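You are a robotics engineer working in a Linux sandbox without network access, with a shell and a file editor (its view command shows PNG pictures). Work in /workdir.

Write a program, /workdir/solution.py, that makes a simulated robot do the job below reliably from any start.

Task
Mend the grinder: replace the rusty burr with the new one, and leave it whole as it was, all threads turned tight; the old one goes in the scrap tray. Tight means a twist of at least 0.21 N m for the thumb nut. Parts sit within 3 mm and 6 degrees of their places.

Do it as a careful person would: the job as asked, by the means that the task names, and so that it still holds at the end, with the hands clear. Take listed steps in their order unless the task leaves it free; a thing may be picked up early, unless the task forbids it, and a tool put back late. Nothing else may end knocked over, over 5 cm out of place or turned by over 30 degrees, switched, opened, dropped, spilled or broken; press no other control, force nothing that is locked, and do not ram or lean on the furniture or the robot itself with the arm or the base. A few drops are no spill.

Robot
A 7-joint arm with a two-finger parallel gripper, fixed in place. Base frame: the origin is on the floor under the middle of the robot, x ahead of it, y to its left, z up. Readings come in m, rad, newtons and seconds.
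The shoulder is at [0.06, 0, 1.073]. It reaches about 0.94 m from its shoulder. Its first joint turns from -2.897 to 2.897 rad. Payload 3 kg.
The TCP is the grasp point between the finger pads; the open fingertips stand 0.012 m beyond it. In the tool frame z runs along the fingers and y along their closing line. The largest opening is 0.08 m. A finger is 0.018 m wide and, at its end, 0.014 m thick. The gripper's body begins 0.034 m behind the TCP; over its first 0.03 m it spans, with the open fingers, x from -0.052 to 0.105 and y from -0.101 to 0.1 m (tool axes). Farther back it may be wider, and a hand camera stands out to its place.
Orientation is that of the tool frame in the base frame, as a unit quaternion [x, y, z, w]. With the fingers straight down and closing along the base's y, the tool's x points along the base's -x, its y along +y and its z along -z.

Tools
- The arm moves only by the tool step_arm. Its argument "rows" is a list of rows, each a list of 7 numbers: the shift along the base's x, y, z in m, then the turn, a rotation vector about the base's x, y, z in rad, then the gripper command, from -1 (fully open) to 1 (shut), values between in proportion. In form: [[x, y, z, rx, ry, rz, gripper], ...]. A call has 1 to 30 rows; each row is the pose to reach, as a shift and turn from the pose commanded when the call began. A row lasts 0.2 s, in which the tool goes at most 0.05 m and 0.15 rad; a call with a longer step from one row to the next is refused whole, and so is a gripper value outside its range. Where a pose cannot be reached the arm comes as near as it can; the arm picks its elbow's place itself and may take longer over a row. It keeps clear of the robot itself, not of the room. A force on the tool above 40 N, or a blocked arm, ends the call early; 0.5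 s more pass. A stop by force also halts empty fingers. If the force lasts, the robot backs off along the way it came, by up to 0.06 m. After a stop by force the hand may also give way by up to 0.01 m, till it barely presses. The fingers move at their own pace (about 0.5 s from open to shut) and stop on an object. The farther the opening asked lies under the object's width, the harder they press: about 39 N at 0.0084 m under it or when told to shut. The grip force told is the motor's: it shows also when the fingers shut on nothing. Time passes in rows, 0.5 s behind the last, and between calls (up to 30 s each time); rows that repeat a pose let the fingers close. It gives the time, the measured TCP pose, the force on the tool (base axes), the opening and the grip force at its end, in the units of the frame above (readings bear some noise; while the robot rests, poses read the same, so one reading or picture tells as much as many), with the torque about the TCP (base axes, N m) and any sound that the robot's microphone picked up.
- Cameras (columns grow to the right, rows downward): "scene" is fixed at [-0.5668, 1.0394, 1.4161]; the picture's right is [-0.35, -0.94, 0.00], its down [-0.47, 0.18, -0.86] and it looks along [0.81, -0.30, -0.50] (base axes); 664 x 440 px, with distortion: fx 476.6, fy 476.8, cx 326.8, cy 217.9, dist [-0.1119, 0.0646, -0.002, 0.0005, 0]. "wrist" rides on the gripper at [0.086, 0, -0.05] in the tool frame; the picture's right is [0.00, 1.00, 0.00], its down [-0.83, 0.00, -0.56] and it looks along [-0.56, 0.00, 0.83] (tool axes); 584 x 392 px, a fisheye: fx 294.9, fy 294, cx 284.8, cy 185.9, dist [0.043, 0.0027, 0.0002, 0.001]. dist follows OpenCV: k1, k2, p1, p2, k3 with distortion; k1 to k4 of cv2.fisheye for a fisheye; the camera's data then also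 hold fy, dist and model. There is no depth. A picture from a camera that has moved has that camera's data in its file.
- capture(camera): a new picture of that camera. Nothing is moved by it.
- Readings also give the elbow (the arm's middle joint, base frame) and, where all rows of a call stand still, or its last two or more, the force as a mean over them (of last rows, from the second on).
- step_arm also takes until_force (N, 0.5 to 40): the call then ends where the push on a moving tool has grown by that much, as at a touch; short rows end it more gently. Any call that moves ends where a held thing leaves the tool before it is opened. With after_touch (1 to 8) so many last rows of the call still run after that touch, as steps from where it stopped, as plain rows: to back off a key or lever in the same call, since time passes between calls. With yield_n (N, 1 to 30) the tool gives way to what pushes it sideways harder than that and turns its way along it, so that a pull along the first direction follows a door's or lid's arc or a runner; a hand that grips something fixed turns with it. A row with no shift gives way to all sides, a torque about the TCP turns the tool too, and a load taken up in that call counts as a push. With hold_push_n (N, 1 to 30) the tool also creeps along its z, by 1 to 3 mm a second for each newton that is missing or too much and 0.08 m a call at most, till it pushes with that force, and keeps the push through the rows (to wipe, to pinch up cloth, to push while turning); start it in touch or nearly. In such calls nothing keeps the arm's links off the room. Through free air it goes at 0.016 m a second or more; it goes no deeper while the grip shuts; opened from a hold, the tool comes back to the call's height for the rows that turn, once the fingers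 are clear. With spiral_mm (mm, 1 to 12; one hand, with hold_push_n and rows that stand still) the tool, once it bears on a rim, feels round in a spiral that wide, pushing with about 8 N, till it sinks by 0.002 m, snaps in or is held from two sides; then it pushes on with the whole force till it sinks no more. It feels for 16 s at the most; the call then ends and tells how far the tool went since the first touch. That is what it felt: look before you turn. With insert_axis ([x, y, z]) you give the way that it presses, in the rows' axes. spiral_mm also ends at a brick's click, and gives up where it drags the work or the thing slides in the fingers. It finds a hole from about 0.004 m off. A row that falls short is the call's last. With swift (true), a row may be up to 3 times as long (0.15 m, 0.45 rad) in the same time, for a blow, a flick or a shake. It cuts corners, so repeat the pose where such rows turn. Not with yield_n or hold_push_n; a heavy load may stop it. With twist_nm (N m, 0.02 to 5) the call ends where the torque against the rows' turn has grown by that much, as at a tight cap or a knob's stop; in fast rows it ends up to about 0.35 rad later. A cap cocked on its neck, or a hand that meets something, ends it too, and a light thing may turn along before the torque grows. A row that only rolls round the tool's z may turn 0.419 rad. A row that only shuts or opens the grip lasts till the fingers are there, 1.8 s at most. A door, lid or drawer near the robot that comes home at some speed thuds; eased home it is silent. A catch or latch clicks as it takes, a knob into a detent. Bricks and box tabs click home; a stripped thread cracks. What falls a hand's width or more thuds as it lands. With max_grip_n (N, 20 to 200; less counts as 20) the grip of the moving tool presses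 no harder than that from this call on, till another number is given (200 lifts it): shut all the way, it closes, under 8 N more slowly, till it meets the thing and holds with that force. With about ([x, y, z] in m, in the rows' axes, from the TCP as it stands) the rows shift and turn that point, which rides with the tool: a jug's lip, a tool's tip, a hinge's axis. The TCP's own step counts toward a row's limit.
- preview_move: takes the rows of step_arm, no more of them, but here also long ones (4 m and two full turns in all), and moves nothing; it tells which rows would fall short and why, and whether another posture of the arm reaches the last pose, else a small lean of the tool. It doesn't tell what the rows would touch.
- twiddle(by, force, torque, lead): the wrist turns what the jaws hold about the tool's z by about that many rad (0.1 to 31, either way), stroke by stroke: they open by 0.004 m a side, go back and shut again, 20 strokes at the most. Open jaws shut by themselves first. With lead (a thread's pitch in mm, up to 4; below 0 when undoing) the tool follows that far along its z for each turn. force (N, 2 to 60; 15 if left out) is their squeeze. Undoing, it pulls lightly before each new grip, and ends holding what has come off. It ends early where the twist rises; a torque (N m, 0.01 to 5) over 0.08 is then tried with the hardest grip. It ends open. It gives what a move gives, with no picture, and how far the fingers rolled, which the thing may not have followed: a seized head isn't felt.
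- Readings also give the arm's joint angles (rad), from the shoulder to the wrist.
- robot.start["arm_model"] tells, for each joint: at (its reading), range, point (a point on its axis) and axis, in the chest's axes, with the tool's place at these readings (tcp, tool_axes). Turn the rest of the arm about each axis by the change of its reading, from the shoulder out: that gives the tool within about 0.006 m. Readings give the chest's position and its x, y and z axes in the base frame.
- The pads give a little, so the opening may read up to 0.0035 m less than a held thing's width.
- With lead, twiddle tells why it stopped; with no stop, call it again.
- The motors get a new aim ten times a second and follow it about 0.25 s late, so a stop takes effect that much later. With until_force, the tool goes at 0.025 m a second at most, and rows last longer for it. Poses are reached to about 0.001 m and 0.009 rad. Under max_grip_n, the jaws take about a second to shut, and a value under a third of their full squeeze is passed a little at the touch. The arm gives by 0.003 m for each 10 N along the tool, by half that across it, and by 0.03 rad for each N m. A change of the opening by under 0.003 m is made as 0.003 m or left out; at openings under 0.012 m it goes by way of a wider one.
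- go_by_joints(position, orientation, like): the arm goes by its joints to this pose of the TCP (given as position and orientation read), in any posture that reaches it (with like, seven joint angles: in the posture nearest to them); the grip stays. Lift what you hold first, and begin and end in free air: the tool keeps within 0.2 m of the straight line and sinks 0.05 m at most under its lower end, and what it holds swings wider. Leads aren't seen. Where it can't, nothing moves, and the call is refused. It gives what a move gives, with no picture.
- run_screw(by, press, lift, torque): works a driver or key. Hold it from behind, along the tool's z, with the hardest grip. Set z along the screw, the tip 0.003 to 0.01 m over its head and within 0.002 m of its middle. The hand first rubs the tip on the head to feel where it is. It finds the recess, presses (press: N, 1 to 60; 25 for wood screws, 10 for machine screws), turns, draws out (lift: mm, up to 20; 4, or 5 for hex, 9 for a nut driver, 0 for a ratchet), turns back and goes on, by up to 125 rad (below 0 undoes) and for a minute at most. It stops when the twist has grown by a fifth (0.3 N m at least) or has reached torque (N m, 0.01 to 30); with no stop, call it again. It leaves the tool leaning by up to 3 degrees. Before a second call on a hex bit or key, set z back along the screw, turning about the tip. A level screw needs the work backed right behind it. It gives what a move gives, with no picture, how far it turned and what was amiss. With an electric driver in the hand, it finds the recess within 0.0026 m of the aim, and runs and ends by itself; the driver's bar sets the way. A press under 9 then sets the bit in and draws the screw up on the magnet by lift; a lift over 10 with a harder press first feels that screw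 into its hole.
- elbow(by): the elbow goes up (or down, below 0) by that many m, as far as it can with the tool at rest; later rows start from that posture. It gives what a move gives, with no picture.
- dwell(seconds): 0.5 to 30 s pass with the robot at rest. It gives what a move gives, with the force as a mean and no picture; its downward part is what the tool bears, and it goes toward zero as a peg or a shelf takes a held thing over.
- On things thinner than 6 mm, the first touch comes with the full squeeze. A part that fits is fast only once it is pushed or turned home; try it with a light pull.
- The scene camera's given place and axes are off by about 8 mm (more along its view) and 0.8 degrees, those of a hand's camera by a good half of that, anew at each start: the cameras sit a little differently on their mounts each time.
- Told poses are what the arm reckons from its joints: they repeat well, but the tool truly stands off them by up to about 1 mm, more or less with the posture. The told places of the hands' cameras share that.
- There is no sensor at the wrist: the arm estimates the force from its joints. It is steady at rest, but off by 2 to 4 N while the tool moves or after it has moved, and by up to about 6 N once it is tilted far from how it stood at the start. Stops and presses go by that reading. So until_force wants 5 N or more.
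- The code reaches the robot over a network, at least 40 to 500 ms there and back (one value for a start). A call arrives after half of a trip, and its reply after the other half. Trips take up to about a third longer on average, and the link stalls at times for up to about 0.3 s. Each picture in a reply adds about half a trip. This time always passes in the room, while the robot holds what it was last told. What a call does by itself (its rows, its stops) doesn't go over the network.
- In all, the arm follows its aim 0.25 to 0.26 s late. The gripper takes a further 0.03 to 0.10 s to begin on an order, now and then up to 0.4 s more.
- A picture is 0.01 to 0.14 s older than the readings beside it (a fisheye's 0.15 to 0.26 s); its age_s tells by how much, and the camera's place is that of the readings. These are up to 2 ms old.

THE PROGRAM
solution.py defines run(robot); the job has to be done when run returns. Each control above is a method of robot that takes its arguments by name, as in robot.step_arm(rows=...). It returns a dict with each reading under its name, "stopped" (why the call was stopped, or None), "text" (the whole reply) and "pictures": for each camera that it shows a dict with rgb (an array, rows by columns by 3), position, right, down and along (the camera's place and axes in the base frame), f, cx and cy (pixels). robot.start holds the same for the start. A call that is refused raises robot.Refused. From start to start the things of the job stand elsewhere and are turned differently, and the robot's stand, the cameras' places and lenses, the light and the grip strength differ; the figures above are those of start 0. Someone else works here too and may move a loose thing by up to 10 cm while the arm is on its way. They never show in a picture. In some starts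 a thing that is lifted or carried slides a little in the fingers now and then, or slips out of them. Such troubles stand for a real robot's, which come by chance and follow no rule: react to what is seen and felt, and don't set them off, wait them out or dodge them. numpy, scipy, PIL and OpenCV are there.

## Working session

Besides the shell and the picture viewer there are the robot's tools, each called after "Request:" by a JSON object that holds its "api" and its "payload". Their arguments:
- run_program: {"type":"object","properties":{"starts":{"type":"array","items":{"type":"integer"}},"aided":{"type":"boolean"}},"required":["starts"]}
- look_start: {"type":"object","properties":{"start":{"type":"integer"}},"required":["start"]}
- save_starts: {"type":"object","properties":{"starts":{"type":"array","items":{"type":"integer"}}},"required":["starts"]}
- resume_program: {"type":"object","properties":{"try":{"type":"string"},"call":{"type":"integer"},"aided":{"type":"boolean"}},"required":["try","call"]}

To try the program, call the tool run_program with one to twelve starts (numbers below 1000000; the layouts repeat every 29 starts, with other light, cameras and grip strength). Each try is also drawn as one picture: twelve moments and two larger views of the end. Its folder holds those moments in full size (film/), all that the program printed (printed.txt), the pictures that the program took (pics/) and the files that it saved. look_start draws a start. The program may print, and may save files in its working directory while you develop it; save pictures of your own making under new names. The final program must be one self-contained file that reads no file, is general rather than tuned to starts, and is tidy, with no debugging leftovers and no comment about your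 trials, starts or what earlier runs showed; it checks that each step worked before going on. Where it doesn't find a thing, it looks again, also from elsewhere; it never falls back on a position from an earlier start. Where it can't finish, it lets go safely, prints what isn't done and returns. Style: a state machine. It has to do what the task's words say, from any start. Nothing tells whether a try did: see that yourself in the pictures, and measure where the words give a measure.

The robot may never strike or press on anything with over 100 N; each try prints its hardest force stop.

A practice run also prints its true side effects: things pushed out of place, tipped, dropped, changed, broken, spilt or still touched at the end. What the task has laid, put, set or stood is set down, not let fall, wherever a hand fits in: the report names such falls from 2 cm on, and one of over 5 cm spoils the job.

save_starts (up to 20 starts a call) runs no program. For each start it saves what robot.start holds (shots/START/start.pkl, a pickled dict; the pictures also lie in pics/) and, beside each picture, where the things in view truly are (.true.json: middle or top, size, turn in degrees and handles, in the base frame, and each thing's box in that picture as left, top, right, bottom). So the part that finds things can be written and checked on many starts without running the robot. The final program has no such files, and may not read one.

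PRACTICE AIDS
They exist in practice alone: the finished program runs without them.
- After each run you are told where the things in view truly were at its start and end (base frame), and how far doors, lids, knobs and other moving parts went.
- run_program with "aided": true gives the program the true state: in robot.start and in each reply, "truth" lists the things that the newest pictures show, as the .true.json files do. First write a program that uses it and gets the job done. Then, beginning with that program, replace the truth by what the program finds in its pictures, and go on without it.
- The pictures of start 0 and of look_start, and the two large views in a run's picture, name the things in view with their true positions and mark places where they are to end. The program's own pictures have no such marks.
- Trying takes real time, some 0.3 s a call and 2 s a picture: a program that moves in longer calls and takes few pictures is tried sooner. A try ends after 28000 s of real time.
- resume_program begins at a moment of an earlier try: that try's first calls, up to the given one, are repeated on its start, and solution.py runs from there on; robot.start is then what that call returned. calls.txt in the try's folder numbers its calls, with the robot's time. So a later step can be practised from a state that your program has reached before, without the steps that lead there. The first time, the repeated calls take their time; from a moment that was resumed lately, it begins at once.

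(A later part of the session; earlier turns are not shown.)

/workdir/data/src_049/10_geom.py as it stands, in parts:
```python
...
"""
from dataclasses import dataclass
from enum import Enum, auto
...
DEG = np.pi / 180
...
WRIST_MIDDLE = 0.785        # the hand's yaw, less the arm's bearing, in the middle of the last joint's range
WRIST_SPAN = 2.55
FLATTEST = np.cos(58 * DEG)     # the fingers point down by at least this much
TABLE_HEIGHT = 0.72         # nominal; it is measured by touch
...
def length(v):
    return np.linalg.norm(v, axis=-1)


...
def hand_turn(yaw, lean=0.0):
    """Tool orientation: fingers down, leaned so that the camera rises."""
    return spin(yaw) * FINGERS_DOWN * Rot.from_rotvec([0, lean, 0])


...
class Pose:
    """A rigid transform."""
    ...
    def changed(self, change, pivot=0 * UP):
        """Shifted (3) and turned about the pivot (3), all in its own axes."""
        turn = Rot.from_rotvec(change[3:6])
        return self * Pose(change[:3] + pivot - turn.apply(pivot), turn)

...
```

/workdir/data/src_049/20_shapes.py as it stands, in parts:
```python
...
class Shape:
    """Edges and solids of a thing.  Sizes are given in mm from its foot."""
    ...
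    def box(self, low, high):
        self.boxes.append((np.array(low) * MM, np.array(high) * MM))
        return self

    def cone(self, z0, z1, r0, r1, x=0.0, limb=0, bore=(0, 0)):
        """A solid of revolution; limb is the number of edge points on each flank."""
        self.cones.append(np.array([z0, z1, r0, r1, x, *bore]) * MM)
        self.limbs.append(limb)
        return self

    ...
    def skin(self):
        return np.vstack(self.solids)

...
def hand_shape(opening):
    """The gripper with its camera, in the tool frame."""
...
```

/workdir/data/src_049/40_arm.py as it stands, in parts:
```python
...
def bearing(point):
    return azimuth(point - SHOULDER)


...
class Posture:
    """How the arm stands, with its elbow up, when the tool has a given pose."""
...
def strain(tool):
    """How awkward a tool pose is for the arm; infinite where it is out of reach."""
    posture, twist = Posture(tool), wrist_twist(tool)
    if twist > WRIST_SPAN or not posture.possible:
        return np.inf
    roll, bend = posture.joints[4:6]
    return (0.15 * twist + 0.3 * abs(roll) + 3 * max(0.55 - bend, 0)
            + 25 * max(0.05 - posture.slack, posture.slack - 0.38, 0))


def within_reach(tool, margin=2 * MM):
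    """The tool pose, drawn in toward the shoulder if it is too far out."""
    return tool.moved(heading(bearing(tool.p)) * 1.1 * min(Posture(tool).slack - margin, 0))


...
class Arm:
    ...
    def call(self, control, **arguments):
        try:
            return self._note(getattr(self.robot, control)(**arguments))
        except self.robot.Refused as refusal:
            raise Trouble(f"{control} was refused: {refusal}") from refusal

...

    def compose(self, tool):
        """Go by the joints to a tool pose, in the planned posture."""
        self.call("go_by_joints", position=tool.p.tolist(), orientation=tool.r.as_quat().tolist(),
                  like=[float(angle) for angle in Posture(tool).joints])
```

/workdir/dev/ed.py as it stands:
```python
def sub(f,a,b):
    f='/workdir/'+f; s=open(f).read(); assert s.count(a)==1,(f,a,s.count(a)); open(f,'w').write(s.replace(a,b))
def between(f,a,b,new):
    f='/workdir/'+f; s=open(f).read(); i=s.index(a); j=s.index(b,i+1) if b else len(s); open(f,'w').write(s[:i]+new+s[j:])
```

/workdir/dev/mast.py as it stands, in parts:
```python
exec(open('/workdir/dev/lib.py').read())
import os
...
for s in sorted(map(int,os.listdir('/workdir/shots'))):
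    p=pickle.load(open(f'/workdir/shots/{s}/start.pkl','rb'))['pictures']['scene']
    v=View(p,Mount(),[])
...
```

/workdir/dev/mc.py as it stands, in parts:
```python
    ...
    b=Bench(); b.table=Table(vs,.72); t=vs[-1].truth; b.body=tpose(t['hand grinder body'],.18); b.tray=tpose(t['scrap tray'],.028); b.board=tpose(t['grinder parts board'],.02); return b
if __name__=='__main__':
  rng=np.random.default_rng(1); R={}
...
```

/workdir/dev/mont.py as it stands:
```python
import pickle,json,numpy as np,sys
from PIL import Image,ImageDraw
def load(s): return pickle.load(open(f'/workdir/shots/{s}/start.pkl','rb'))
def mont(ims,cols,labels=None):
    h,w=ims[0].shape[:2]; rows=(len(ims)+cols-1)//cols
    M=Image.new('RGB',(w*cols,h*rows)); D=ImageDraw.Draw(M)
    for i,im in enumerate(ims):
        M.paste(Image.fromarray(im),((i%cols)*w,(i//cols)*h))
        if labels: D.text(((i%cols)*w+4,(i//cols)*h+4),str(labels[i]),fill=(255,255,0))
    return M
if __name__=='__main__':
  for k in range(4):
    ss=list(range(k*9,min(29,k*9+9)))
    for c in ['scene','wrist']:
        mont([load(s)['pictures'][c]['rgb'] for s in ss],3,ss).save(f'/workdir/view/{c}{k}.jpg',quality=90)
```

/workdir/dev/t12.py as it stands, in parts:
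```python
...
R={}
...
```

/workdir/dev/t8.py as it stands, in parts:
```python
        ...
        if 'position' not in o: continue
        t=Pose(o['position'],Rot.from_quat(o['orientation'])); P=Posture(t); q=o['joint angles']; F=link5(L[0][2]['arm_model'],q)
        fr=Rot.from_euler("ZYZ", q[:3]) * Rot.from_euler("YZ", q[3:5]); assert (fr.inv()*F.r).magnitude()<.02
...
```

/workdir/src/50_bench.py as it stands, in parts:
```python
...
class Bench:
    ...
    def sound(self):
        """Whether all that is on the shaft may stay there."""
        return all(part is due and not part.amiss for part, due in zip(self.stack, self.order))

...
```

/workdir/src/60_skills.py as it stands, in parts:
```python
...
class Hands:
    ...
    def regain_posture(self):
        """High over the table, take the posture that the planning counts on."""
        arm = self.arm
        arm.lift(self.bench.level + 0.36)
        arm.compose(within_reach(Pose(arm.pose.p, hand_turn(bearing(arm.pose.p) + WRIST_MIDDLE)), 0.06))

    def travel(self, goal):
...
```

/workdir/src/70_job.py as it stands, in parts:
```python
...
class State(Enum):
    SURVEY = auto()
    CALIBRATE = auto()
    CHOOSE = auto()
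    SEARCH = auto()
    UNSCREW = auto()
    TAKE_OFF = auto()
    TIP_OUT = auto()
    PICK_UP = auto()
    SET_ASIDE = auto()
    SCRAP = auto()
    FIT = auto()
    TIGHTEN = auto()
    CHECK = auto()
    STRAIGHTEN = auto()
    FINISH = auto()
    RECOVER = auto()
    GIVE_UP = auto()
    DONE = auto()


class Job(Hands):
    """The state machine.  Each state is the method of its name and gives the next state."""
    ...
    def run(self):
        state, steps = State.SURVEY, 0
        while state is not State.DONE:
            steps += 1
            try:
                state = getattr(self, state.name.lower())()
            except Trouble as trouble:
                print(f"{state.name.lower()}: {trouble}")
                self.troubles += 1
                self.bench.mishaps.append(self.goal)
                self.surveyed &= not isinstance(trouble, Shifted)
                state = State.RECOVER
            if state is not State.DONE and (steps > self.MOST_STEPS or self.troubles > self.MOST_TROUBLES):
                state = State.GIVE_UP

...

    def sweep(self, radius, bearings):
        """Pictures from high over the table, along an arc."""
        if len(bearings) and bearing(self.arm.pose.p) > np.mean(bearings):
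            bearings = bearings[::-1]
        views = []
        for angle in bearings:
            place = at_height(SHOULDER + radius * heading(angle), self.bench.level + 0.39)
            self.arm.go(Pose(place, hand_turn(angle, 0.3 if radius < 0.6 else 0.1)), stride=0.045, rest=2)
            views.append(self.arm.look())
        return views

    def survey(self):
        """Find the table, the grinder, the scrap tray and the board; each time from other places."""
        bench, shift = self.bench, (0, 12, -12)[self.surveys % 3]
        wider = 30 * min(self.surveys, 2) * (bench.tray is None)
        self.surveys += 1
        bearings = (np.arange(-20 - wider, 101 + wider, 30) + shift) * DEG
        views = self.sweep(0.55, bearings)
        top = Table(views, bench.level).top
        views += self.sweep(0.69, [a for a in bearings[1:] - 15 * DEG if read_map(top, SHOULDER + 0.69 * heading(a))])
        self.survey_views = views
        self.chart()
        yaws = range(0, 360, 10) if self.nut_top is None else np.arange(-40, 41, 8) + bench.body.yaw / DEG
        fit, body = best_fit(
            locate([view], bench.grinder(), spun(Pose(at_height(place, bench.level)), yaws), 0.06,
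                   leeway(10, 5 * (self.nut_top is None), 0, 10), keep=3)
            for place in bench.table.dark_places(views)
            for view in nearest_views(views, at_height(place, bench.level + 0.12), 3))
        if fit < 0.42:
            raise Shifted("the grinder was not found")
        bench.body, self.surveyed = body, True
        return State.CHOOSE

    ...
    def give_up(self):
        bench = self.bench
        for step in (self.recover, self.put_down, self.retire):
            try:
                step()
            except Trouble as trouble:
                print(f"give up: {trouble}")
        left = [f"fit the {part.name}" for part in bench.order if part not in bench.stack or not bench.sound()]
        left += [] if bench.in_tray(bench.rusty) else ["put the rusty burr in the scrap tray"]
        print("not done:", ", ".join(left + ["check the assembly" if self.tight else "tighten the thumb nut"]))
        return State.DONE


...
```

View /workdir/view/m.jpg

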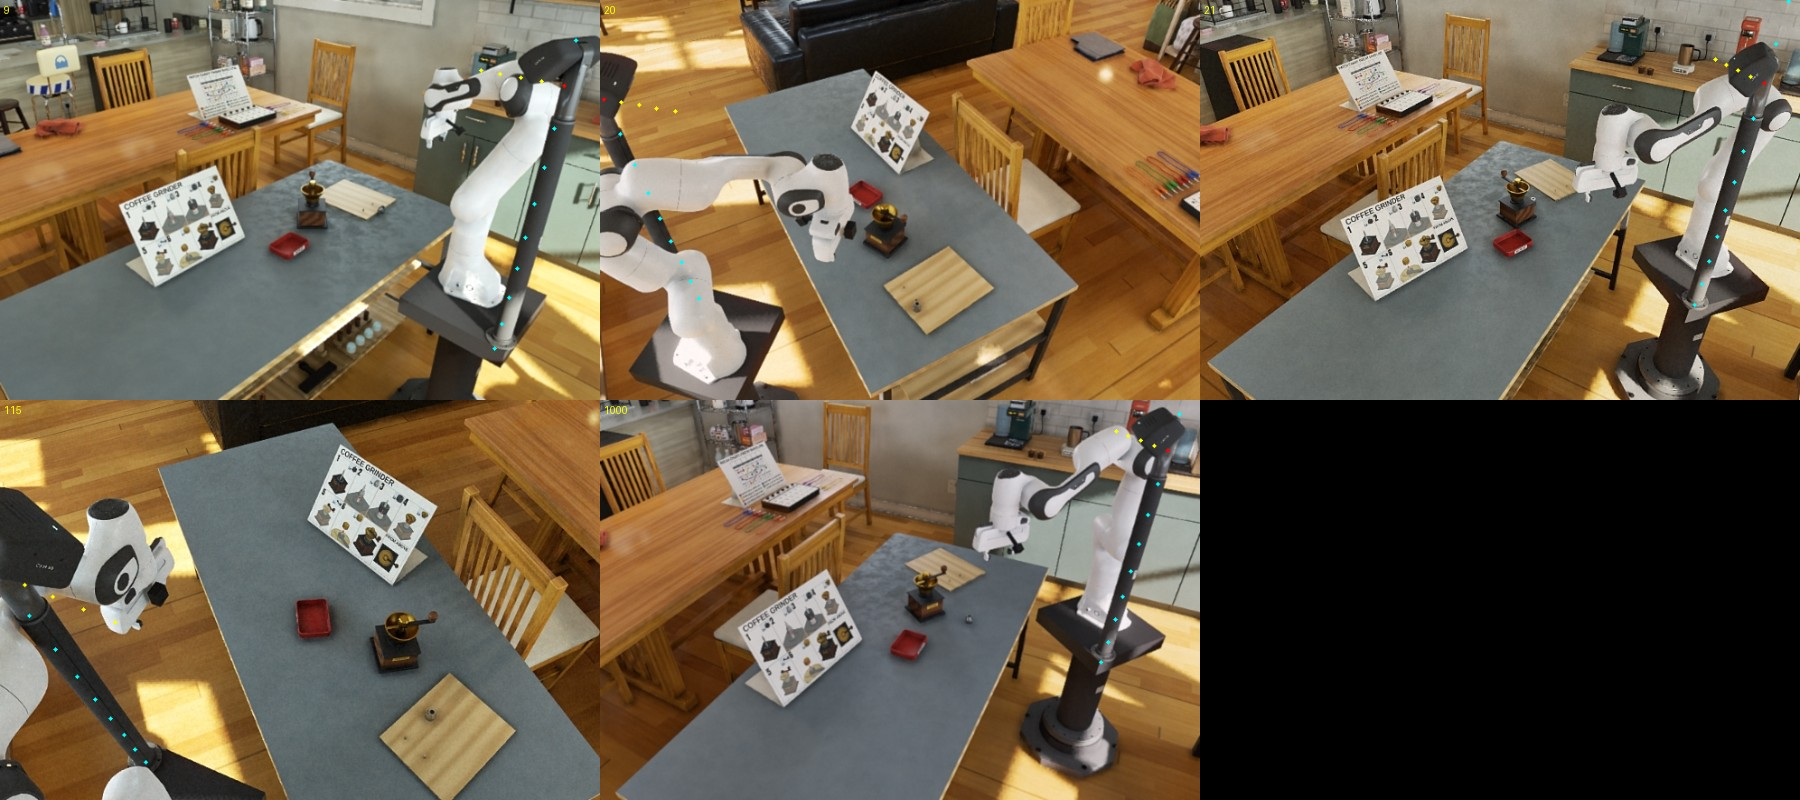

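Request:
{"api": "save_starts", "payload": {"starts": [2928,2957,2986,3015,3044,3073,3102,2925,2954,2983,3012,3041,3070,3099,2923,2952,2981,3010,3039,3068]}}

```text
shots/2928: start.pkl, pics/000_scene.true.json, pics/000_wrist.true.json
shots/2957: start.pkl, pics/000_scene.true.json, pics/000_wrist.true.json
shots/2986: start.pkl, pics/000_scene.true.json, pics/000_wrist.true.json
shots/3015: start.pkl, pics/000_scene.true.json, pics/000_wrist.true.json
shots/3044: start.pkl, pics/000_scene.true.json, pics/000_wrist.true.json
shots/3073: start.pkl, pics/000_scene.true.json, pics/000_wrist.true.json
shots/3102: start.pkl, pics/000_scene.true.json, pics/000_wrist.true.json
shots/2925: start.pkl, pics/000_scene.true.json, pics/000_wrist.true.json
shots/2954: start.pkl, pics/000_scene.true.json, pics/000_wrist.true.json
shots/2983: start.pkl, pics/000_scene.true.json, pics/000_wrist.true.json
shots/3012: start.pkl, pics/000_scene.true.json, pics/000_wrist.true.json
shots/3041: start.pkl, pics/000_scene.true.json, pics/000_wrist.true.json
shots/3070: start.pkl, pics/000_scene.true.json, pics/000_wrist.true.json
shots/3099: start.pkl, pics/000_scene.true.json, pics/000_wrist.true.json
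shots/2923: start.pkl, pics/000_scene.true.json, pics/000_wrist.true.json
shots/2952: start.pkl, pics/000_scene.true.json, pics/000_wrist.true.json
shots/2981: start.pkl, pics/000_scene.true.json, pics/000_wrist.true.json
shots/3010: start.pkl, pics/000_scene.true.json, pics/000_wrist.true.json
shots/3039: start.pkl, pics/000_scene.true.json, pics/000_wrist.true.json
shots/3068: start.pkl, pics/000_scene.true.json, pics/000_wrist.true.json
```

Request:
{"api": "save_starts", "payload": {"starts": [5828,5857,5886,5915,5944,5973,6002,5825,5854,5883,5912,5941,5970,5999,5823,5852,5881,5910,5939,5968]}}

```text
shots/5828: start.pkl, pics/000_scene.true.json, pics/000_wrist.true.json
shots/5857: start.pkl, pics/000_scene.true.json, pics/000_wrist.true.json
shots/5886: start.pkl, pics/000_scene.true.json, pics/000_wrist.true.json
shots/5915: start.pkl, pics/000_scene.true.json, pics/000_wrist.true.json
shots/5944: start.pkl, pics/000_scene.true.json, pics/000_wrist.true.json
shots/5973: start.pkl, pics/000_scene.true.json, pics/000_wrist.true.json
shots/6002: start.pkl, pics/000_scene.true.json, pics/000_wrist.true.json
shots/5825: start.pkl, pics/000_scene.true.json, pics/000_wrist.true.json
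shots/5854: start.pkl, pics/000_scene.true.json, pics/000_wrist.true.json
shots/5883: start.pkl, pics/000_scene.true.json, pics/000_wrist.true.json
shots/5912: start.pkl, pics/000_scene.true.json, pics/000_wrist.true.json
shots/5941: start.pkl, pics/000_scene.true.json, pics/000_wrist.true.json
shots/5970: start.pkl, pics/000_scene.true.json, pics/000_wrist.true.json
shots/5999: start.pkl, pics/000_scene.true.json, pics/000_wrist.true.json
shots/5823: start.pkl, pics/000_scene.true.json, pics/000_wrist.true.json
shots/5852: start.pkl, pics/000_scene.true.json, pics/000_wrist.true.json
shots/5881: start.pkl, pics/000_scene.true.json, pics/000_wrist.true.json
shots/5910: start.pkl, pics/000_scene.true.json, pics/000_wrist.true.json
shots/5939: start.pkl, pics/000_scene.true.json, pics/000_wrist.true.json
shots/5968: start.pkl, pics/000_scene.true.json, pics/000_wrist.true.json
```

```bash
cd /workdir && cat > dev/st.py <<'E'
import pickle,numpy as np,os,glob,json
np.set_printoptions(precision=2,suppress=True,linewidth=200)
rows=[]
for s in os.listdir('shots'):
    d=pickle.load(open(f'shots/{s}/start.pkl','rb'))
    p=np.array(d['position'])-[.06,0,0]
    t=json.load(open(f'shots/{int(s)%29}/pics/000_scene.true.json')); t=t if isinstance(t,list) else t.get('things',t)
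    b=[x for x in t if 'body' in x['name']][0]; b=b.get('centre') or b.get('middle')
    rows.append((np.degrees(np.arctan2(p[1],p[0])),int(s),np.hypot(*p[:2]),p[2],np.degrees(np.arctan2(b[1],b[0]-.06)),np.array(d['joint angles'])))
rows.sort(key=lambda r:r[0])
for r in rows[:2]+[r for r in rows if r[0]>104]: print('%.0f %d r%.2f z%.2f work %.0f'%r[:5],r[5])
d=np.array([r[0]-r[4] for r in rows]); print(len(rows),np.percentile(d,[0,5,25,50,75,95,100]),sorted({round(r[4]) for r in rows}))
E
python3 dev/st.py
```

```text
-44 9 r0.44 z1.07 work 4 [ 0.11 -0.47 -0.8   2.4  -0.37  1.12 -0.46]
-33 1042 r0.42 z1.12 work 16 [-0.23 -0.45 -0.3   2.37 -0.14  1.2  -0.45]
108 5941 r0.40 z1.09 work 72 [ 1.48 -0.5   0.36  2.48  0.18  1.14  1.72]
108 23 r0.51 z1.14 work 72 [ 1.   -0.25  0.81  2.08  0.19  1.24  1.73]
108 1043 r0.53 z1.09 work 69 [ 0.97 -0.09  0.9   2.1   0.08  1.1   1.83]
110 18 r0.41 z1.13 work 63 [ 1.68 -0.48  0.21  2.38  0.1   1.24  1.83]
111 1029 r0.50 z1.07 work 64 [ 1.43 -0.15  0.5   2.21  0.08  1.06  1.88]
112 1022 r0.49 z1.10 work 63 [ 1.45 -0.22  0.48  2.21  0.11  1.13  1.87]
112 5999 r0.47 z1.07 work 72 [ 1.7  -0.24  0.25  2.33  0.07  1.04  1.91]
113 2981 r0.48 z1.16 work 72 [ 1.66 -0.26  0.28  2.11  0.07  1.28  1.91]
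114 2957 r0.53 z1.06 work 69 [ 1.11 -0.07  0.86  2.15  0.06  1.03  1.94]
115 1032 r0.51 z1.10 work 68 [ 1.64 -0.15  0.34  2.16  0.06  1.12  1.96]
118 2954 r0.40 z1.16 work 72 [ 0.98 -0.8   0.8   2.3   0.55  1.48  1.54]
120 115 r0.44 z1.16 work 69 [ 1.02 -0.65  0.85  2.21  0.48  1.41  1.68]
122 1011 r0.44 z1.16 work 72 [ 1.11 -0.61  0.82  2.21  0.44  1.39  1.75]
132 [-49.17 -40.76 -22.69  -2.52  25.94  45.37  51.65] [1, 4, 16, 42, 46, 51, 53, 54, 55, 57, 59, 60, 61, 63, 64, 65, 67, 68, 69, 70, 72]
```

```bash
cd /workdir && cat > dev/mast2.py <<'E'
exec(open('/workdir/dev/lib.py').read())
S=pickle.load(open('/workdir/shots/115/start.pkl','rb')); model=S['arm_model']
def chain(q):
    T=Pose((0,0,1.073)); out=[]
    for a,at,p,ax in zip(q,model['at'],model['point'],model['axis']):
        T=T*Pose().changed(np.r_[0,0,0,np.multiply(ax,a-at)],np.array(p)); out.append(T)
    tool=T*Pose(model['tcp'],Rot.from_matrix(np.transpose(model['tool_axes'])))
    return [o(p) for o,p in zip(out,model['point'])],tool
def dist(pts):
    d=np.hypot(length(pts[:,:2]-[-.16,.165]),np.maximum(pts[:,2]-1.55,0))-.022
    return min(d.min(),(length(pts-[-.125,.18,1.54])-.08).min())
def clear(q):
    P,tool=chain(q)
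    fore=Pose(P[4],Rot.from_euler('ZYZ',q[:3])*Rot.from_euler('YZ',q[3:5]))
    F=Shape().box((-45,-45,-50),(45,45,50)).box((-40,45,-230),(40,128,48)).cone(-400,-220,55,55)
    seg=lambda a,b: a+np.linspace(0,1,10)[:,None]*(b-a)
    return np.array([dist(seg(P[1],P[2]))-.07,dist(seg(P[2],P[3]))-.09,dist(fore(F.skin)),dist(tool(hand_shape(.08).skin))]),tool,P
def report(W):
    for a,b in zip(W,W[1:]):
        a,b=np.array(a,float),np.array(b,float); R=[clear(a+t*(b-a)) for t in np.linspace(0,1,21)]
        p=np.array([r[1].p for r in R]); u=(p[-1]-p[0])/length(p[-1]-p[0])
        print(b,'clear',np.min([r[0] for r in R[1:]],0),'end',R[-1][0],'tcp',p[-1],'z',R[-1][1].axis,'dev %.2f'%length(np.cross(p-p[0],u)).max(),'sink %.2f'%(min(p[0,2],p[-1,2])-p[:,2].min()),'xmin %.2f'%p[:,0].min())
if __name__=='__main__':
  for s in (115,1011,2954):
    q=pickle.load(open(f'/workdir/shots/{s}/start.pkl','rb'))['joint angles']; print(s,clear(np.array(q))[0])
    report([q,[1.25,-.7,.85,2.25,.45,1.35,1.6],[1.3,-1.3,.6,2.3,.3,1.35,1.0],[0.6,-1.3,0,2.4,0,1.5,0],[.6,-.3,0,2.3,0,1.1,-.8]])
  import os
  for s in (5941,18,1029,5999,2981,1032,2957,1022): print(s,clear(np.array(pickle.load(open(f'/workdir/shots/{s}/start.pkl','rb'))['joint angles']))[0])
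E
python3 dev/mast2.py
```

```text
115 [ 0.18  0.16 -0.    0.09]
[ 1.25 -0.7   0.85  2.25  0.45  1.35  1.6 ] clear [ 0.18  0.16 -0.01  0.04] end [ 0.18  0.2  -0.01  0.04] tcp [-0.23  0.33  1.16] z [ 0.04  0.09 -1.  ] dev 0.00 sink 0.00 xmin -0.23
[ 1.3  -1.3   0.6   2.3   0.3   1.35  1.  ] clear [ 0.18  0.21 -0.02 -0.03] end [ 0.18  0.33  0.03 -0.02] tcp [-0.16  0.24  1.34] z [ 0.2   0.64 -0.75] dev 0.02 sink 0.00 xmin -0.23
[ 0.6 -1.3  0.   2.4  0.   1.5  0. ] clear [ 0.17  0.21 -0.05 -0.08] end [0.17 0.21 0.05 0.15] tcp [0.23 0.12 1.35] z [ 0.43  0.29 -0.86] dev 0.07 sink 0.00 xmin -0.16
[ 0.6 -0.3  0.   2.3  0.   1.1 -0.8] clear [0.16 0.12 0.05 0.16] end [0.16 0.12 0.13 0.46] tcp [0.44 0.26 1.11] z [ 0.03  0.02 -1.  ] dev 0.04 sink 0.00 xmin 0.23
1011 [ 0.18  0.16 -0.    0.08]
[ 1.25 -0.7   0.85  2.25  0.45  1.35  1.6 ] clear [ 0.18  0.16 -0.01  0.04] end [ 0.18  0.2  -0.01  0.04] tcp [-0.23  0.33  1.16] z [ 0.04  0.09 -1.  ] dev 0.00 sink 0.00 xmin -0.23
[ 1.3  -1.3   0.6   2.3   0.3   1.35  1.  ] clear [ 0.18  0.21 -0.02 -0.03] end [ 0.18  0.33  0.03 -0.02] tcp [-0.16  0.24  1.34] z [ 0.2   0.64 -0.75] dev 0.02 sink 0.00 xmin -0.23
[ 0.6 -1.3  0.   2.4  0.   1.5  0. ] clear [ 0.17  0.21 -0.05 -0.08] end [0.17 0.21 0.05 0.15] tcp [0.23 0.12 1.35] z [ 0.43  0.29 -0.86] dev 0.07 sink 0.00 xmin -0.16
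[ 0.6 -0.3  0.   2.3  0.   1.1 -0.8] clear [0.16 0.12 0.05 0.16] end [0.16 0.12 0.13 0.46] tcp [0.44 0.26 1.11] z [ 0.03  0.02 -1.  ] dev 0.04 sink 0.00 xmin 0.23
2954 [ 0.18  0.18 -0.01  0.07]
[ 1.25 -0.7   0.85  2.25  0.45  1.35  1.6 ] clear [ 0.18  0.18 -0.01  0.04] end [ 0.18  0.2  -0.01  0.04] tcp [-0.23  0.33  1.16] z [ 0.04  0.09 -1.  ] dev 0.00 sink 0.00 xmin -0.23
[ 1.3  -1.3   0.6   2.3   0.3   1.35  1.  ] clear [ 0.18  0.21 -0.02 -0.03] end [ 0.18  0.33  0.03 -0.02] tcp [-0.16  0.24  1.34] z [ 0.2   0.64 -0.75] dev 0.02 sink 0.00 xmin -0.23
[ 0.6 -1.3  0.   2.4  0.   1.5  0. ] clear [ 0.17  0.21 -0.05 -0.08] end [0.17 0.21 0.05 0.15] tcp [0.23 0.12 1.35] z [ 0.43  0.29 -0.86] dev 0.07 sink 0.00 xmin -0.16
[ 0.6 -0.3  0.   2.3  0.   1.1 -0.8] clear [0.16 0.12 0.05 0.16] end [0.16 0.12 0.13 0.46] tcp [0.44 0.26 1.11] z [ 0.03  0.02 -1.  ] dev 0.04 sink 0.00 xmin 0.23
5941 [ 0.18  0.17 -0.02  0.11]
18 [ 0.18  0.18 -0.02  0.1 ]
1029 [ 0.18  0.09 -0.02  0.18]
5999 [ 0.18  0.11 -0.02  0.14]
2981 [ 0.18  0.11 -0.02  0.16]
1032 [ 0.18  0.09 -0.02  0.17]
2957 [ 0.16  0.07 -0.02  0.2 ]
1022 [ 0.18  0.1  -0.02  0.16]
```

```bash
cd /workdir && cat > dev/mast3.py <<'E'
__name__='x'; exec(open('/workdir/dev/mast2.py').read())
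for s in (115,2954):
    q=pickle.load(open(f'/workdir/shots/{s}/start.pkl','rb'))['joint angles']; print(s,clear(np.array(q))[0])
    for W in ([[1.0,-.7,1.5,2.2,.6,1.2,1.6],[1.2,-.7,1.6,1.3,.3,.6,.8],[1.2,-.7,.8,.9,0,.3,0],[1.0,-.7,-.6,1.3,0,.6,-.8],[.3,-.3,0,2.3,0,1.1,-.8]],
              [[1.0,-.8,1.4,2.2,.6,1.3,1.6],[1.4,-1.0,1.0,1.5,.6,1.0,.8],[1.0,-1.0,0,1.4,0,.6,0],[.3,-.3,0,2.3,0,1.1,-.8]],
              [[1.0,-.8,1.4,2.2,.6,1.3,1.6],[1.5,-1.2,0.8,1.5,.6,1.0,1.6],[.9,-1.1,-.2,1.5,0,.6,.8],[.3,-.3,0,2.3,0,1.1,-.8]]):
        report([q]+W); print()
E
python3 dev/mast3.py
```

```text
115 [ 0.18  0.16 -0.    0.09]
[ 1.  -0.7  1.5  2.2  0.6  1.2  1.6] clear [0.18 0.16 0.01 0.08] end [0.18 0.18 0.1  0.12] tcp [-0.37  0.26  1.  ] z [ 0.17  0.04 -0.98] dev 0.02 sink 0.00 xmin -0.37
[ 1.2 -0.7  1.6  1.3  0.3  0.6  0.8] clear [0.18 0.18 0.11 0.13] end [0.18 0.22 0.28 0.37] tcp [-0.68 -0.1   1.45] z [-0.85  0.38 -0.35] dev 0.11 sink 0.00 xmin -0.68
[ 1.2 -0.7  0.8  0.9  0.   0.3  0. ] clear [0.18 0.2  0.2  0.28] end [0.18 0.2  0.21 0.28] tcp [-0.36 -0.09  1.89] z [-0.53  0.49  0.7 ] dev 0.07 sink 0.00 xmin -0.68
[ 1.  -0.7 -0.6  1.3  0.   0.6 -0.8] clear [0.18 0.19 0.12 0.22] end [0.18 0.23 0.21 0.42] tcp [ 0.42 -0.13  1.81] z [0.88 0.39 0.26] dev 0.19 sink 0.00 xmin -0.36
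[ 0.3 -0.3  0.   2.3  0.   1.1 -0.8] clear [0.13 0.11 0.13 0.38] end [0.13 0.11 0.14 0.51] tcp [0.5  0.14 1.11] z [ 0.04  0.01 -1.  ] dev 0.16 sink 0.00 xmin 0.42

[ 1.  -0.8  1.4  2.2  0.6  1.3  1.6] clear [0.18 0.16 0.01 0.07] end [0.18 0.19 0.08 0.1 ] tcp [-0.33  0.27  1.03] z [ 0.22  0.06 -0.97] dev 0.02 sink 0.00 xmin -0.33
[ 1.4 -1.   1.   1.5  0.6  1.   0.8] clear [0.18 0.2  0.09 0.11] end [0.18 0.29 0.28 0.25] tcp [-0.54 -0.02  1.5 ] z [-0.65  0.63 -0.42] dev 0.09 sink 0.00 xmin -0.54
[ 1.  -1.   0.   1.4  0.   0.6  0. ] clear [0.18 0.25 0.15 0.1 ] end [0.18 0.25 0.16 0.25] tcp [ 0.05 -0.02  1.88] z [0.45 0.71 0.54] dev 0.15 sink 0.00 xmin -0.54
[ 0.3 -0.3  0.   2.3  0.   1.1 -0.8] clear [0.13 0.11 0.05 0.19] end [0.13 0.11 0.14 0.51] tcp [0.5  0.14 1.11] z [ 0.04  0.01 -1.  ] dev 0.24 sink 0.00 xmin 0.05

[ 1.  -0.8  1.4  2.2  0.6  1.3  1.6] clear [0.18 0.16 0.01 0.07] end [0.18 0.19 0.08 0.1 ] tcp [-0.33  0.27  1.03] z [ 0.22  0.06 -0.97] dev 0.02 sink 0.00 xmin -0.33
[ 1.5 -1.2  0.8  1.5  0.6  1.   1.6] clear [0.18 0.2  0.09 0.11] end [0.18 0.34 0.33 0.32] tcp [-0.47 -0.13  1.57] z [-0.71  0.69 -0.17] dev 0.13 sink 0.00 xmin -0.50
[ 0.9 -1.1 -0.2  1.5  0.   0.6  0.8] clear [0.18 0.26 0.19 0.14] end [0.18 0.26 0.2  0.29] tcp [ 0.14 -0.12  1.85] z [0.65 0.55 0.53] dev 0.17 sink 0.00 xmin -0.47
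[ 0.3 -0.3  0.   2.3  0.   1.1 -0.8] clear [0.13 0.11 0.07 0.25] end [0.13 0.11 0.14 0.51] tcp [0.5  0.14 1.11] z [ 0.04  0.01 -1.  ] dev 0.22 sink 0.00 xmin 0.14

2954 [ 0.18  0.18 -0.01  0.07]
[ 1.  -0.7  1.5  2.2  0.6  1.2  1.6] clear [0.18 0.18 0.   0.06] end [0.18 0.18 0.1  0.12] tcp [-0.37  0.26  1.  ] z [ 0.17  0.04 -0.98] dev 0.03 sink 0.00 xmin -0.37
[ 1.2 -0.7  1.6  1.3  0.3  0.6  0.8] clear [0.18 0.18 0.11 0.13] end [0.18 0.22 0.28 0.37] tcp [-0.68 -0.1   1.45] z [-0.85  0.38 -0.35] dev 0.11 sink 0.00 xmin -0.68
[ 1.2 -0.7  0.8  0.9  0.   0.3  0. ] clear [0.18 0.2  0.2  0.28] end [0.18 0.2  0.21 0.28] tcp [-0.36 -0.09  1.89] z [-0.53  0.49  0.7 ] dev 0.07 sink 0.00 xmin -0.68
[ 1.  -0.7 -0.6  1.3  0.   0.6 -0.8] clear [0.18 0.19 0.12 0.22] end [0.18 0.23 0.21 0.42] tcp [ 0.42 -0.13  1.81] z [0.88 0.39 0.26] dev 0.19 sink 0.00 xmin -0.36
[ 0.3 -0.3  0.   2.3  0.   1.1 -0.8] clear [0.13 0.11 0.13 0.38] end [0.13 0.11 0.14 0.51] tcp [0.5  0.14 1.11] z [ 0.04  0.01 -1.  ] dev 0.16 sink 0.00 xmin 0.42

[ 1.  -0.8  1.4  2.2  0.6  1.3  1.6] clear [0.18 0.18 0.   0.06] end [0.18 0.19 0.08 0.1 ] tcp [-0.33  0.27  1.03] z [ 0.22  0.06 -0.97] dev 0.02 sink 0.00 xmin -0.33
[ 1.4 -1.   1.   1.5  0.6  1.   0.8] clear [0.18 0.2  0.09 0.11] end [0.18 0.29 0.28 0.25] tcp [-0.54 -0.02  1.5 ] z [-0.65  0.63 -0.42] dev 0.09 sink 0.00 xmin -0.54
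[ 1.  -1.   0.   1.4  0.   0.6  0. ] clear [0.18 0.25 0.15 0.1 ] end [0.18 0.25 0.16 0.25] tcp [ 0.05 -0.02  1.88] z [0.45 0.71 0.54] dev 0.15 sink 0.00 xmin -0.54
[ 0.3 -0.3  0.   2.3  0.   1.1 -0.8] clear [0.13 0.11 0.05 0.19] end [0.13 0.11 0.14 0.51] tcp [0.5  0.14 1.11] z [ 0.04  0.01 -1.  ] dev 0.24 sink 0.00 xmin 0.05

[ 1.  -0.8  1.4  2.2  0.6  1.3  1.6] clear [0.18 0.18 0.   0.06] end [0.18 0.19 0.08 0.1 ] tcp [-0.33  0.27  1.03] z [ 0.22  0.06 -0.97] dev 0.02 sink 0.00 xmin -0.33
[ 1.5 -1.2  0.8  1.5  0.6  1.   1.6] clear [0.18 0.2  0.09 0.11] end [0.18 0.34 0.33 0.32] tcp [-0.47 -0.13  1.57] z [-0.71  0.69 -0.17] dev 0.13 sink 0.00 xmin -0.50
[ 0.9 -1.1 -0.2  1.5  0.   0.6  0.8] clear [0.18 0.26 0.19 0.14] end [0.18 0.26 0.2  0.29] tcp [ 0.14 -0.12  1.85] z [0.65 0.55 0.53] dev 0.17 sink 0.00 xmin -0.47
[ 0.3 -0.3  0.   2.3  0.   1.1 -0.8] clear [0.13 0.11 0.07 0.25] end [0.13 0.11 0.14 0.51] tcp [0.5  0.14 1.11] z [ 0.04  0.01 -1.  ] dev 0.22 sink 0.00 xmin 0.14
```

```bash
cd /workdir && cat > dev/mast3.py <<'E'
__name__='x'; exec(open('/workdir/dev/mast2.py').read())
F=Shape().box((-45,-45,-50),(45,45,50)).box((-40,45,-230),(40,128,48)).cone(-400,-220,55,55); FS=F.skin[::9]; HS=hand_shape(.08).skin[::9]
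def cl(q):
    P,tool=chain(q); fore=Pose(P[4],Rot.from_euler('ZYZ',q[:3])*Rot.from_euler('YZ',q[3:5])); pts=np.vstack([fore(FS),tool(HS)])
    return dist(pts),tool.p,length(pts[:,:2]-[.06,0]).max(),pts[:,2].max()
first=np.array([1.0,-.8,1.3,2.2,.6,1.3,1.6]); end=np.array([.3,-.4,0,2.3,0,1.2,-.8])
def cost(W):
    W=[first,*W,end]; c=0
    for a,b in zip(W,W[1:]):
        R=[cl(a+t*(b-a)) for t in np.linspace(0,1,7)]; p=np.array([r[1] for r in R]); u=(p[-1]-p[0])/length(p[-1]-p[0])
        c+=40*max(.07-min(r[0] for r in R[1:]),0)+20*max(length(np.cross(p-p[0],u)).max()-.11,0)+20*(min(p[0,2],p[-1,2])-p[:,2].min())+.1*length(b-a)+length(np.diff(p,axis=0)).sum()+3*max(max(r[2] for r in R)-.55,0)
    return c
lo=np.array([-2,-1.5,-2,.8,-1.5,.2,-2.5]);hi=np.array([2.5,1,2,2.6,1.5,2.2,1.8])
W=np.array([[1.4,-1.0,1.0,1.5,.6,1.0,.8],[1.0,-1.0,0,1.4,0,.6,0]]); c=cost(W); rng=np.random.default_rng(0); t=time.time()
while time.time()-t<200:
    N=np.clip(np.round(W+rng.normal(size=W.shape)*.15*(rng.random(W.shape)<.3),1),lo,hi); k=cost(N)
    if k<c: W,c=N,k
print(c)
for s in (115,2954): report([pickle.load(open(f'/workdir/shots/{s}/start.pkl','rb'))['joint angles'],first,*W,end])
E
python3 dev/mast3.py
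```

```text
1.872503643305236
[ 1.  -0.8  1.3  2.2  0.6  1.3  1.6] clear [0.18 0.16 0.01 0.07] end [0.18 0.19 0.06 0.09] tcp [-0.32  0.3   1.06] z [ 0.17  0.08 -0.98] dev 0.01 sink 0.00 xmin -0.32
[ 1.9 -1.5  0.6  2.1 -0.   2.2  1.4] clear [0.18 0.2  0.07 0.07] end [0.18 0.44 0.27 0.14] tcp [-0.1  -0.07  1.32] z [ 0.38  0.49 -0.78] dev 0.06 sink 0.00 xmin -0.32
[ 1.  -1.4 -0.3  2.4  0.2  2.2  0.4] clear [0.18 0.32 0.09 0.06] end [0.18 0.32 0.17 0.17] tcp [0.11 0.04 1.28] z [-0.4   0.2  -0.89] dev 0.05 sink 0.00 xmin -0.10
[ 0.3 -0.4  0.   2.3  0.   1.2 -0.8] clear [0.13 0.11 0.09 0.18] end [0.13 0.11 0.12 0.48] tcp [0.48 0.13 1.15] z [ 0.04  0.01 -1.  ] dev 0.07 sink 0.00 xmin 0.11
[ 1.  -0.8  1.3  2.2  0.6  1.3  1.6] clear [0.18 0.18 0.   0.06] end [0.18 0.19 0.06 0.09] tcp [-0.32  0.3   1.06] z [ 0.17  0.08 -0.98] dev 0.01 sink 0.00 xmin -0.32
[ 1.9 -1.5  0.6  2.1 -0.   2.2  1.4] clear [0.18 0.2  0.07 0.07] end [0.18 0.44 0.27 0.14] tcp [-0.1  -0.07  1.32] z [ 0.38  0.49 -0.78] dev 0.06 sink 0.00 xmin -0.32
[ 1.  -1.4 -0.3  2.4  0.2  2.2  0.4] clear [0.18 0.32 0.09 0.06] end [0.18 0.32 0.17 0.17] tcp [0.11 0.04 1.28] z [-0.4   0.2  -0.89] dev 0.05 sink 0.00 xmin -0.10
[ 0.3 -0.4  0.   2.3  0.   1.2 -0.8] clear [0.13 0.11 0.09 0.18] end [0.13 0.11 0.12 0.48] tcp [0.48 0.13 1.15] z [ 0.04  0.01 -1.  ] dev 0.07 sink 0.00 xmin 0.11
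```

```bash
cd /workdir && python3 - <<'E'
import sys; sys.path.insert(0,'dev')
from ed import *
sub('src/10_geom.py','''FLATTEST =''','''LEFTMOST = 108 * DEG        # at a greater bearing the forearm meets the robot's mast
# joint angles that lead from behind the mast, with the hand over the shoulder, to the front
ROUND_THE_MAST = [(1.0, -0.8, 1.3, 2.2, 0.6, 1.3, 1.6), (1.9, -1.4, 0.6, 2.1, 0.0, 2.1, 1.4),
                  (1.0, -1.4, -0.4, 2.3, 0.0, 2.2, 0.4), (0.3, -0.4, 0.0, 2.3, 0.0, 1.2, -0.8)]
FLATTEST =''')
f='src/40_arm.py'
sub(f,'''    if twist > WRIST_SPAN or not posture.possible:''','''    if twist > WRIST_SPAN or posture.joints[0] > LEFTMOST or not posture.possible:''')
between(f,'''    def compose(self, tool):''',None,'''    def tool_at(self, joints):
        """The tool's pose at these joint angles."""
        model, link = self.robot.start["arm_model"], Pose(self.robot.start["chest position"])
        for angle, at, point, axis in zip(joints, model["at"], model["point"], model["axis"]):
            link = link.changed(np.r_[0, 0, 0, np.multiply(axis, angle - at)], np.array(point))
        return link * Pose(model["tcp"], Rot.from_matrix(np.transpose(model["tool_axes"])))

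    def compose(self, tool, joints):
        """Go by the joints to a tool pose, in the posture nearest to these angles."""
        self.call("go_by_joints", position=tool.p.tolist(), orientation=tool.r.as_quat().tolist(),
                  like=[float(angle) for angle in joints])

    def wind_along(self, route):
        """Take the last of these postures; where there is no direct way, by way of those before it."""
        *before, last = route
        try:
            self.compose(self.tool_at(last), last)
        except Trouble:
            if not before:
                raise
            self.wind_along(before)
            self.compose(self.tool_at(last), last)
''')
sub('src/60_skills.py','''        arm.compose(within_reach(Pose(arm.pose.p, hand_turn(bearing(arm.pose.p) + WRIST_MIDDLE)), 0.06))
''','''        tool = within_reach(Pose(arm.pose.p, hand_turn(bearing(arm.pose.p) + WRIST_MIDDLE)), 0.06)
        if strain(tool) < np.inf:
            with suppress(Trouble):
                arm.compose(tool, Posture(tool).joints)
                return
        arm.wind_along(ROUND_THE_MAST)
''')
sub('src/10_geom.py','from dataclasses','from contextlib import suppress\nfrom dataclasses')
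f='src/70_job.py'
sub(f,'''    SURVEY = auto()''','''    UNFOLD = auto()
    SURVEY = auto()''')
sub(f,'State.SURVEY, 0','State.UNFOLD, 0')
sub(f,'''    def sweep(self''','''    def unfold(self):
        self.regain_posture()
        return State.CHOOSE

    def sweep(self''')
sub(f,'''        bearings = (np.arange(-20 - wider, 101 + wider, 30) + shift) * DEG
''','''        bearings = np.minimum((np.arange(-20 - wider, 101, 30) + shift) * DEG, LEFTMOST)
''')
sub(f,'''if part not in bench.stack or not bench.sound()]''','''if part not in bench.stack or part.amiss]''')
E
python3 - <<'E'
exec(open('/workdir/dev/lib.py').read())
for r in sorted(glob.glob('/workdir/runs/048*')+glob.glob('/workdir/runs/036*')):
    L=pickle.load(open(r+'/log.pkl','rb'))
    print(r[-8:],'%.0f'%max(Posture(Pose(o['position'],Rot.from_quat(o['orientation']))).joints[0]/DEG for _,_,o in L[14:] if 'position' in o),end='; ')
E
cat > /tmp/t.py <<'E'


def _cal(self):
    for n,k,o in self.arm.robot.log[:12]:
        if n!='capture': print(n,np.round(k.get('like',[]),1),o.get('refused') or (np.round(o['joint angles'],2),o['stopped'],o['t']))
    return State.DONE
Job.calibrate=_cal
E
cat src/*.py /tmp/t.py dev/rec.py > solution.py
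```

```text
_start61 85; _start75 92; _start81 98; _start87 85; _start88 88; 6_start9 26; start100 85; start101 85; start102 102; start103 22; start104 92; start105 100; _start96 24; _start97 85; _start98 90; _start99 85; 
```

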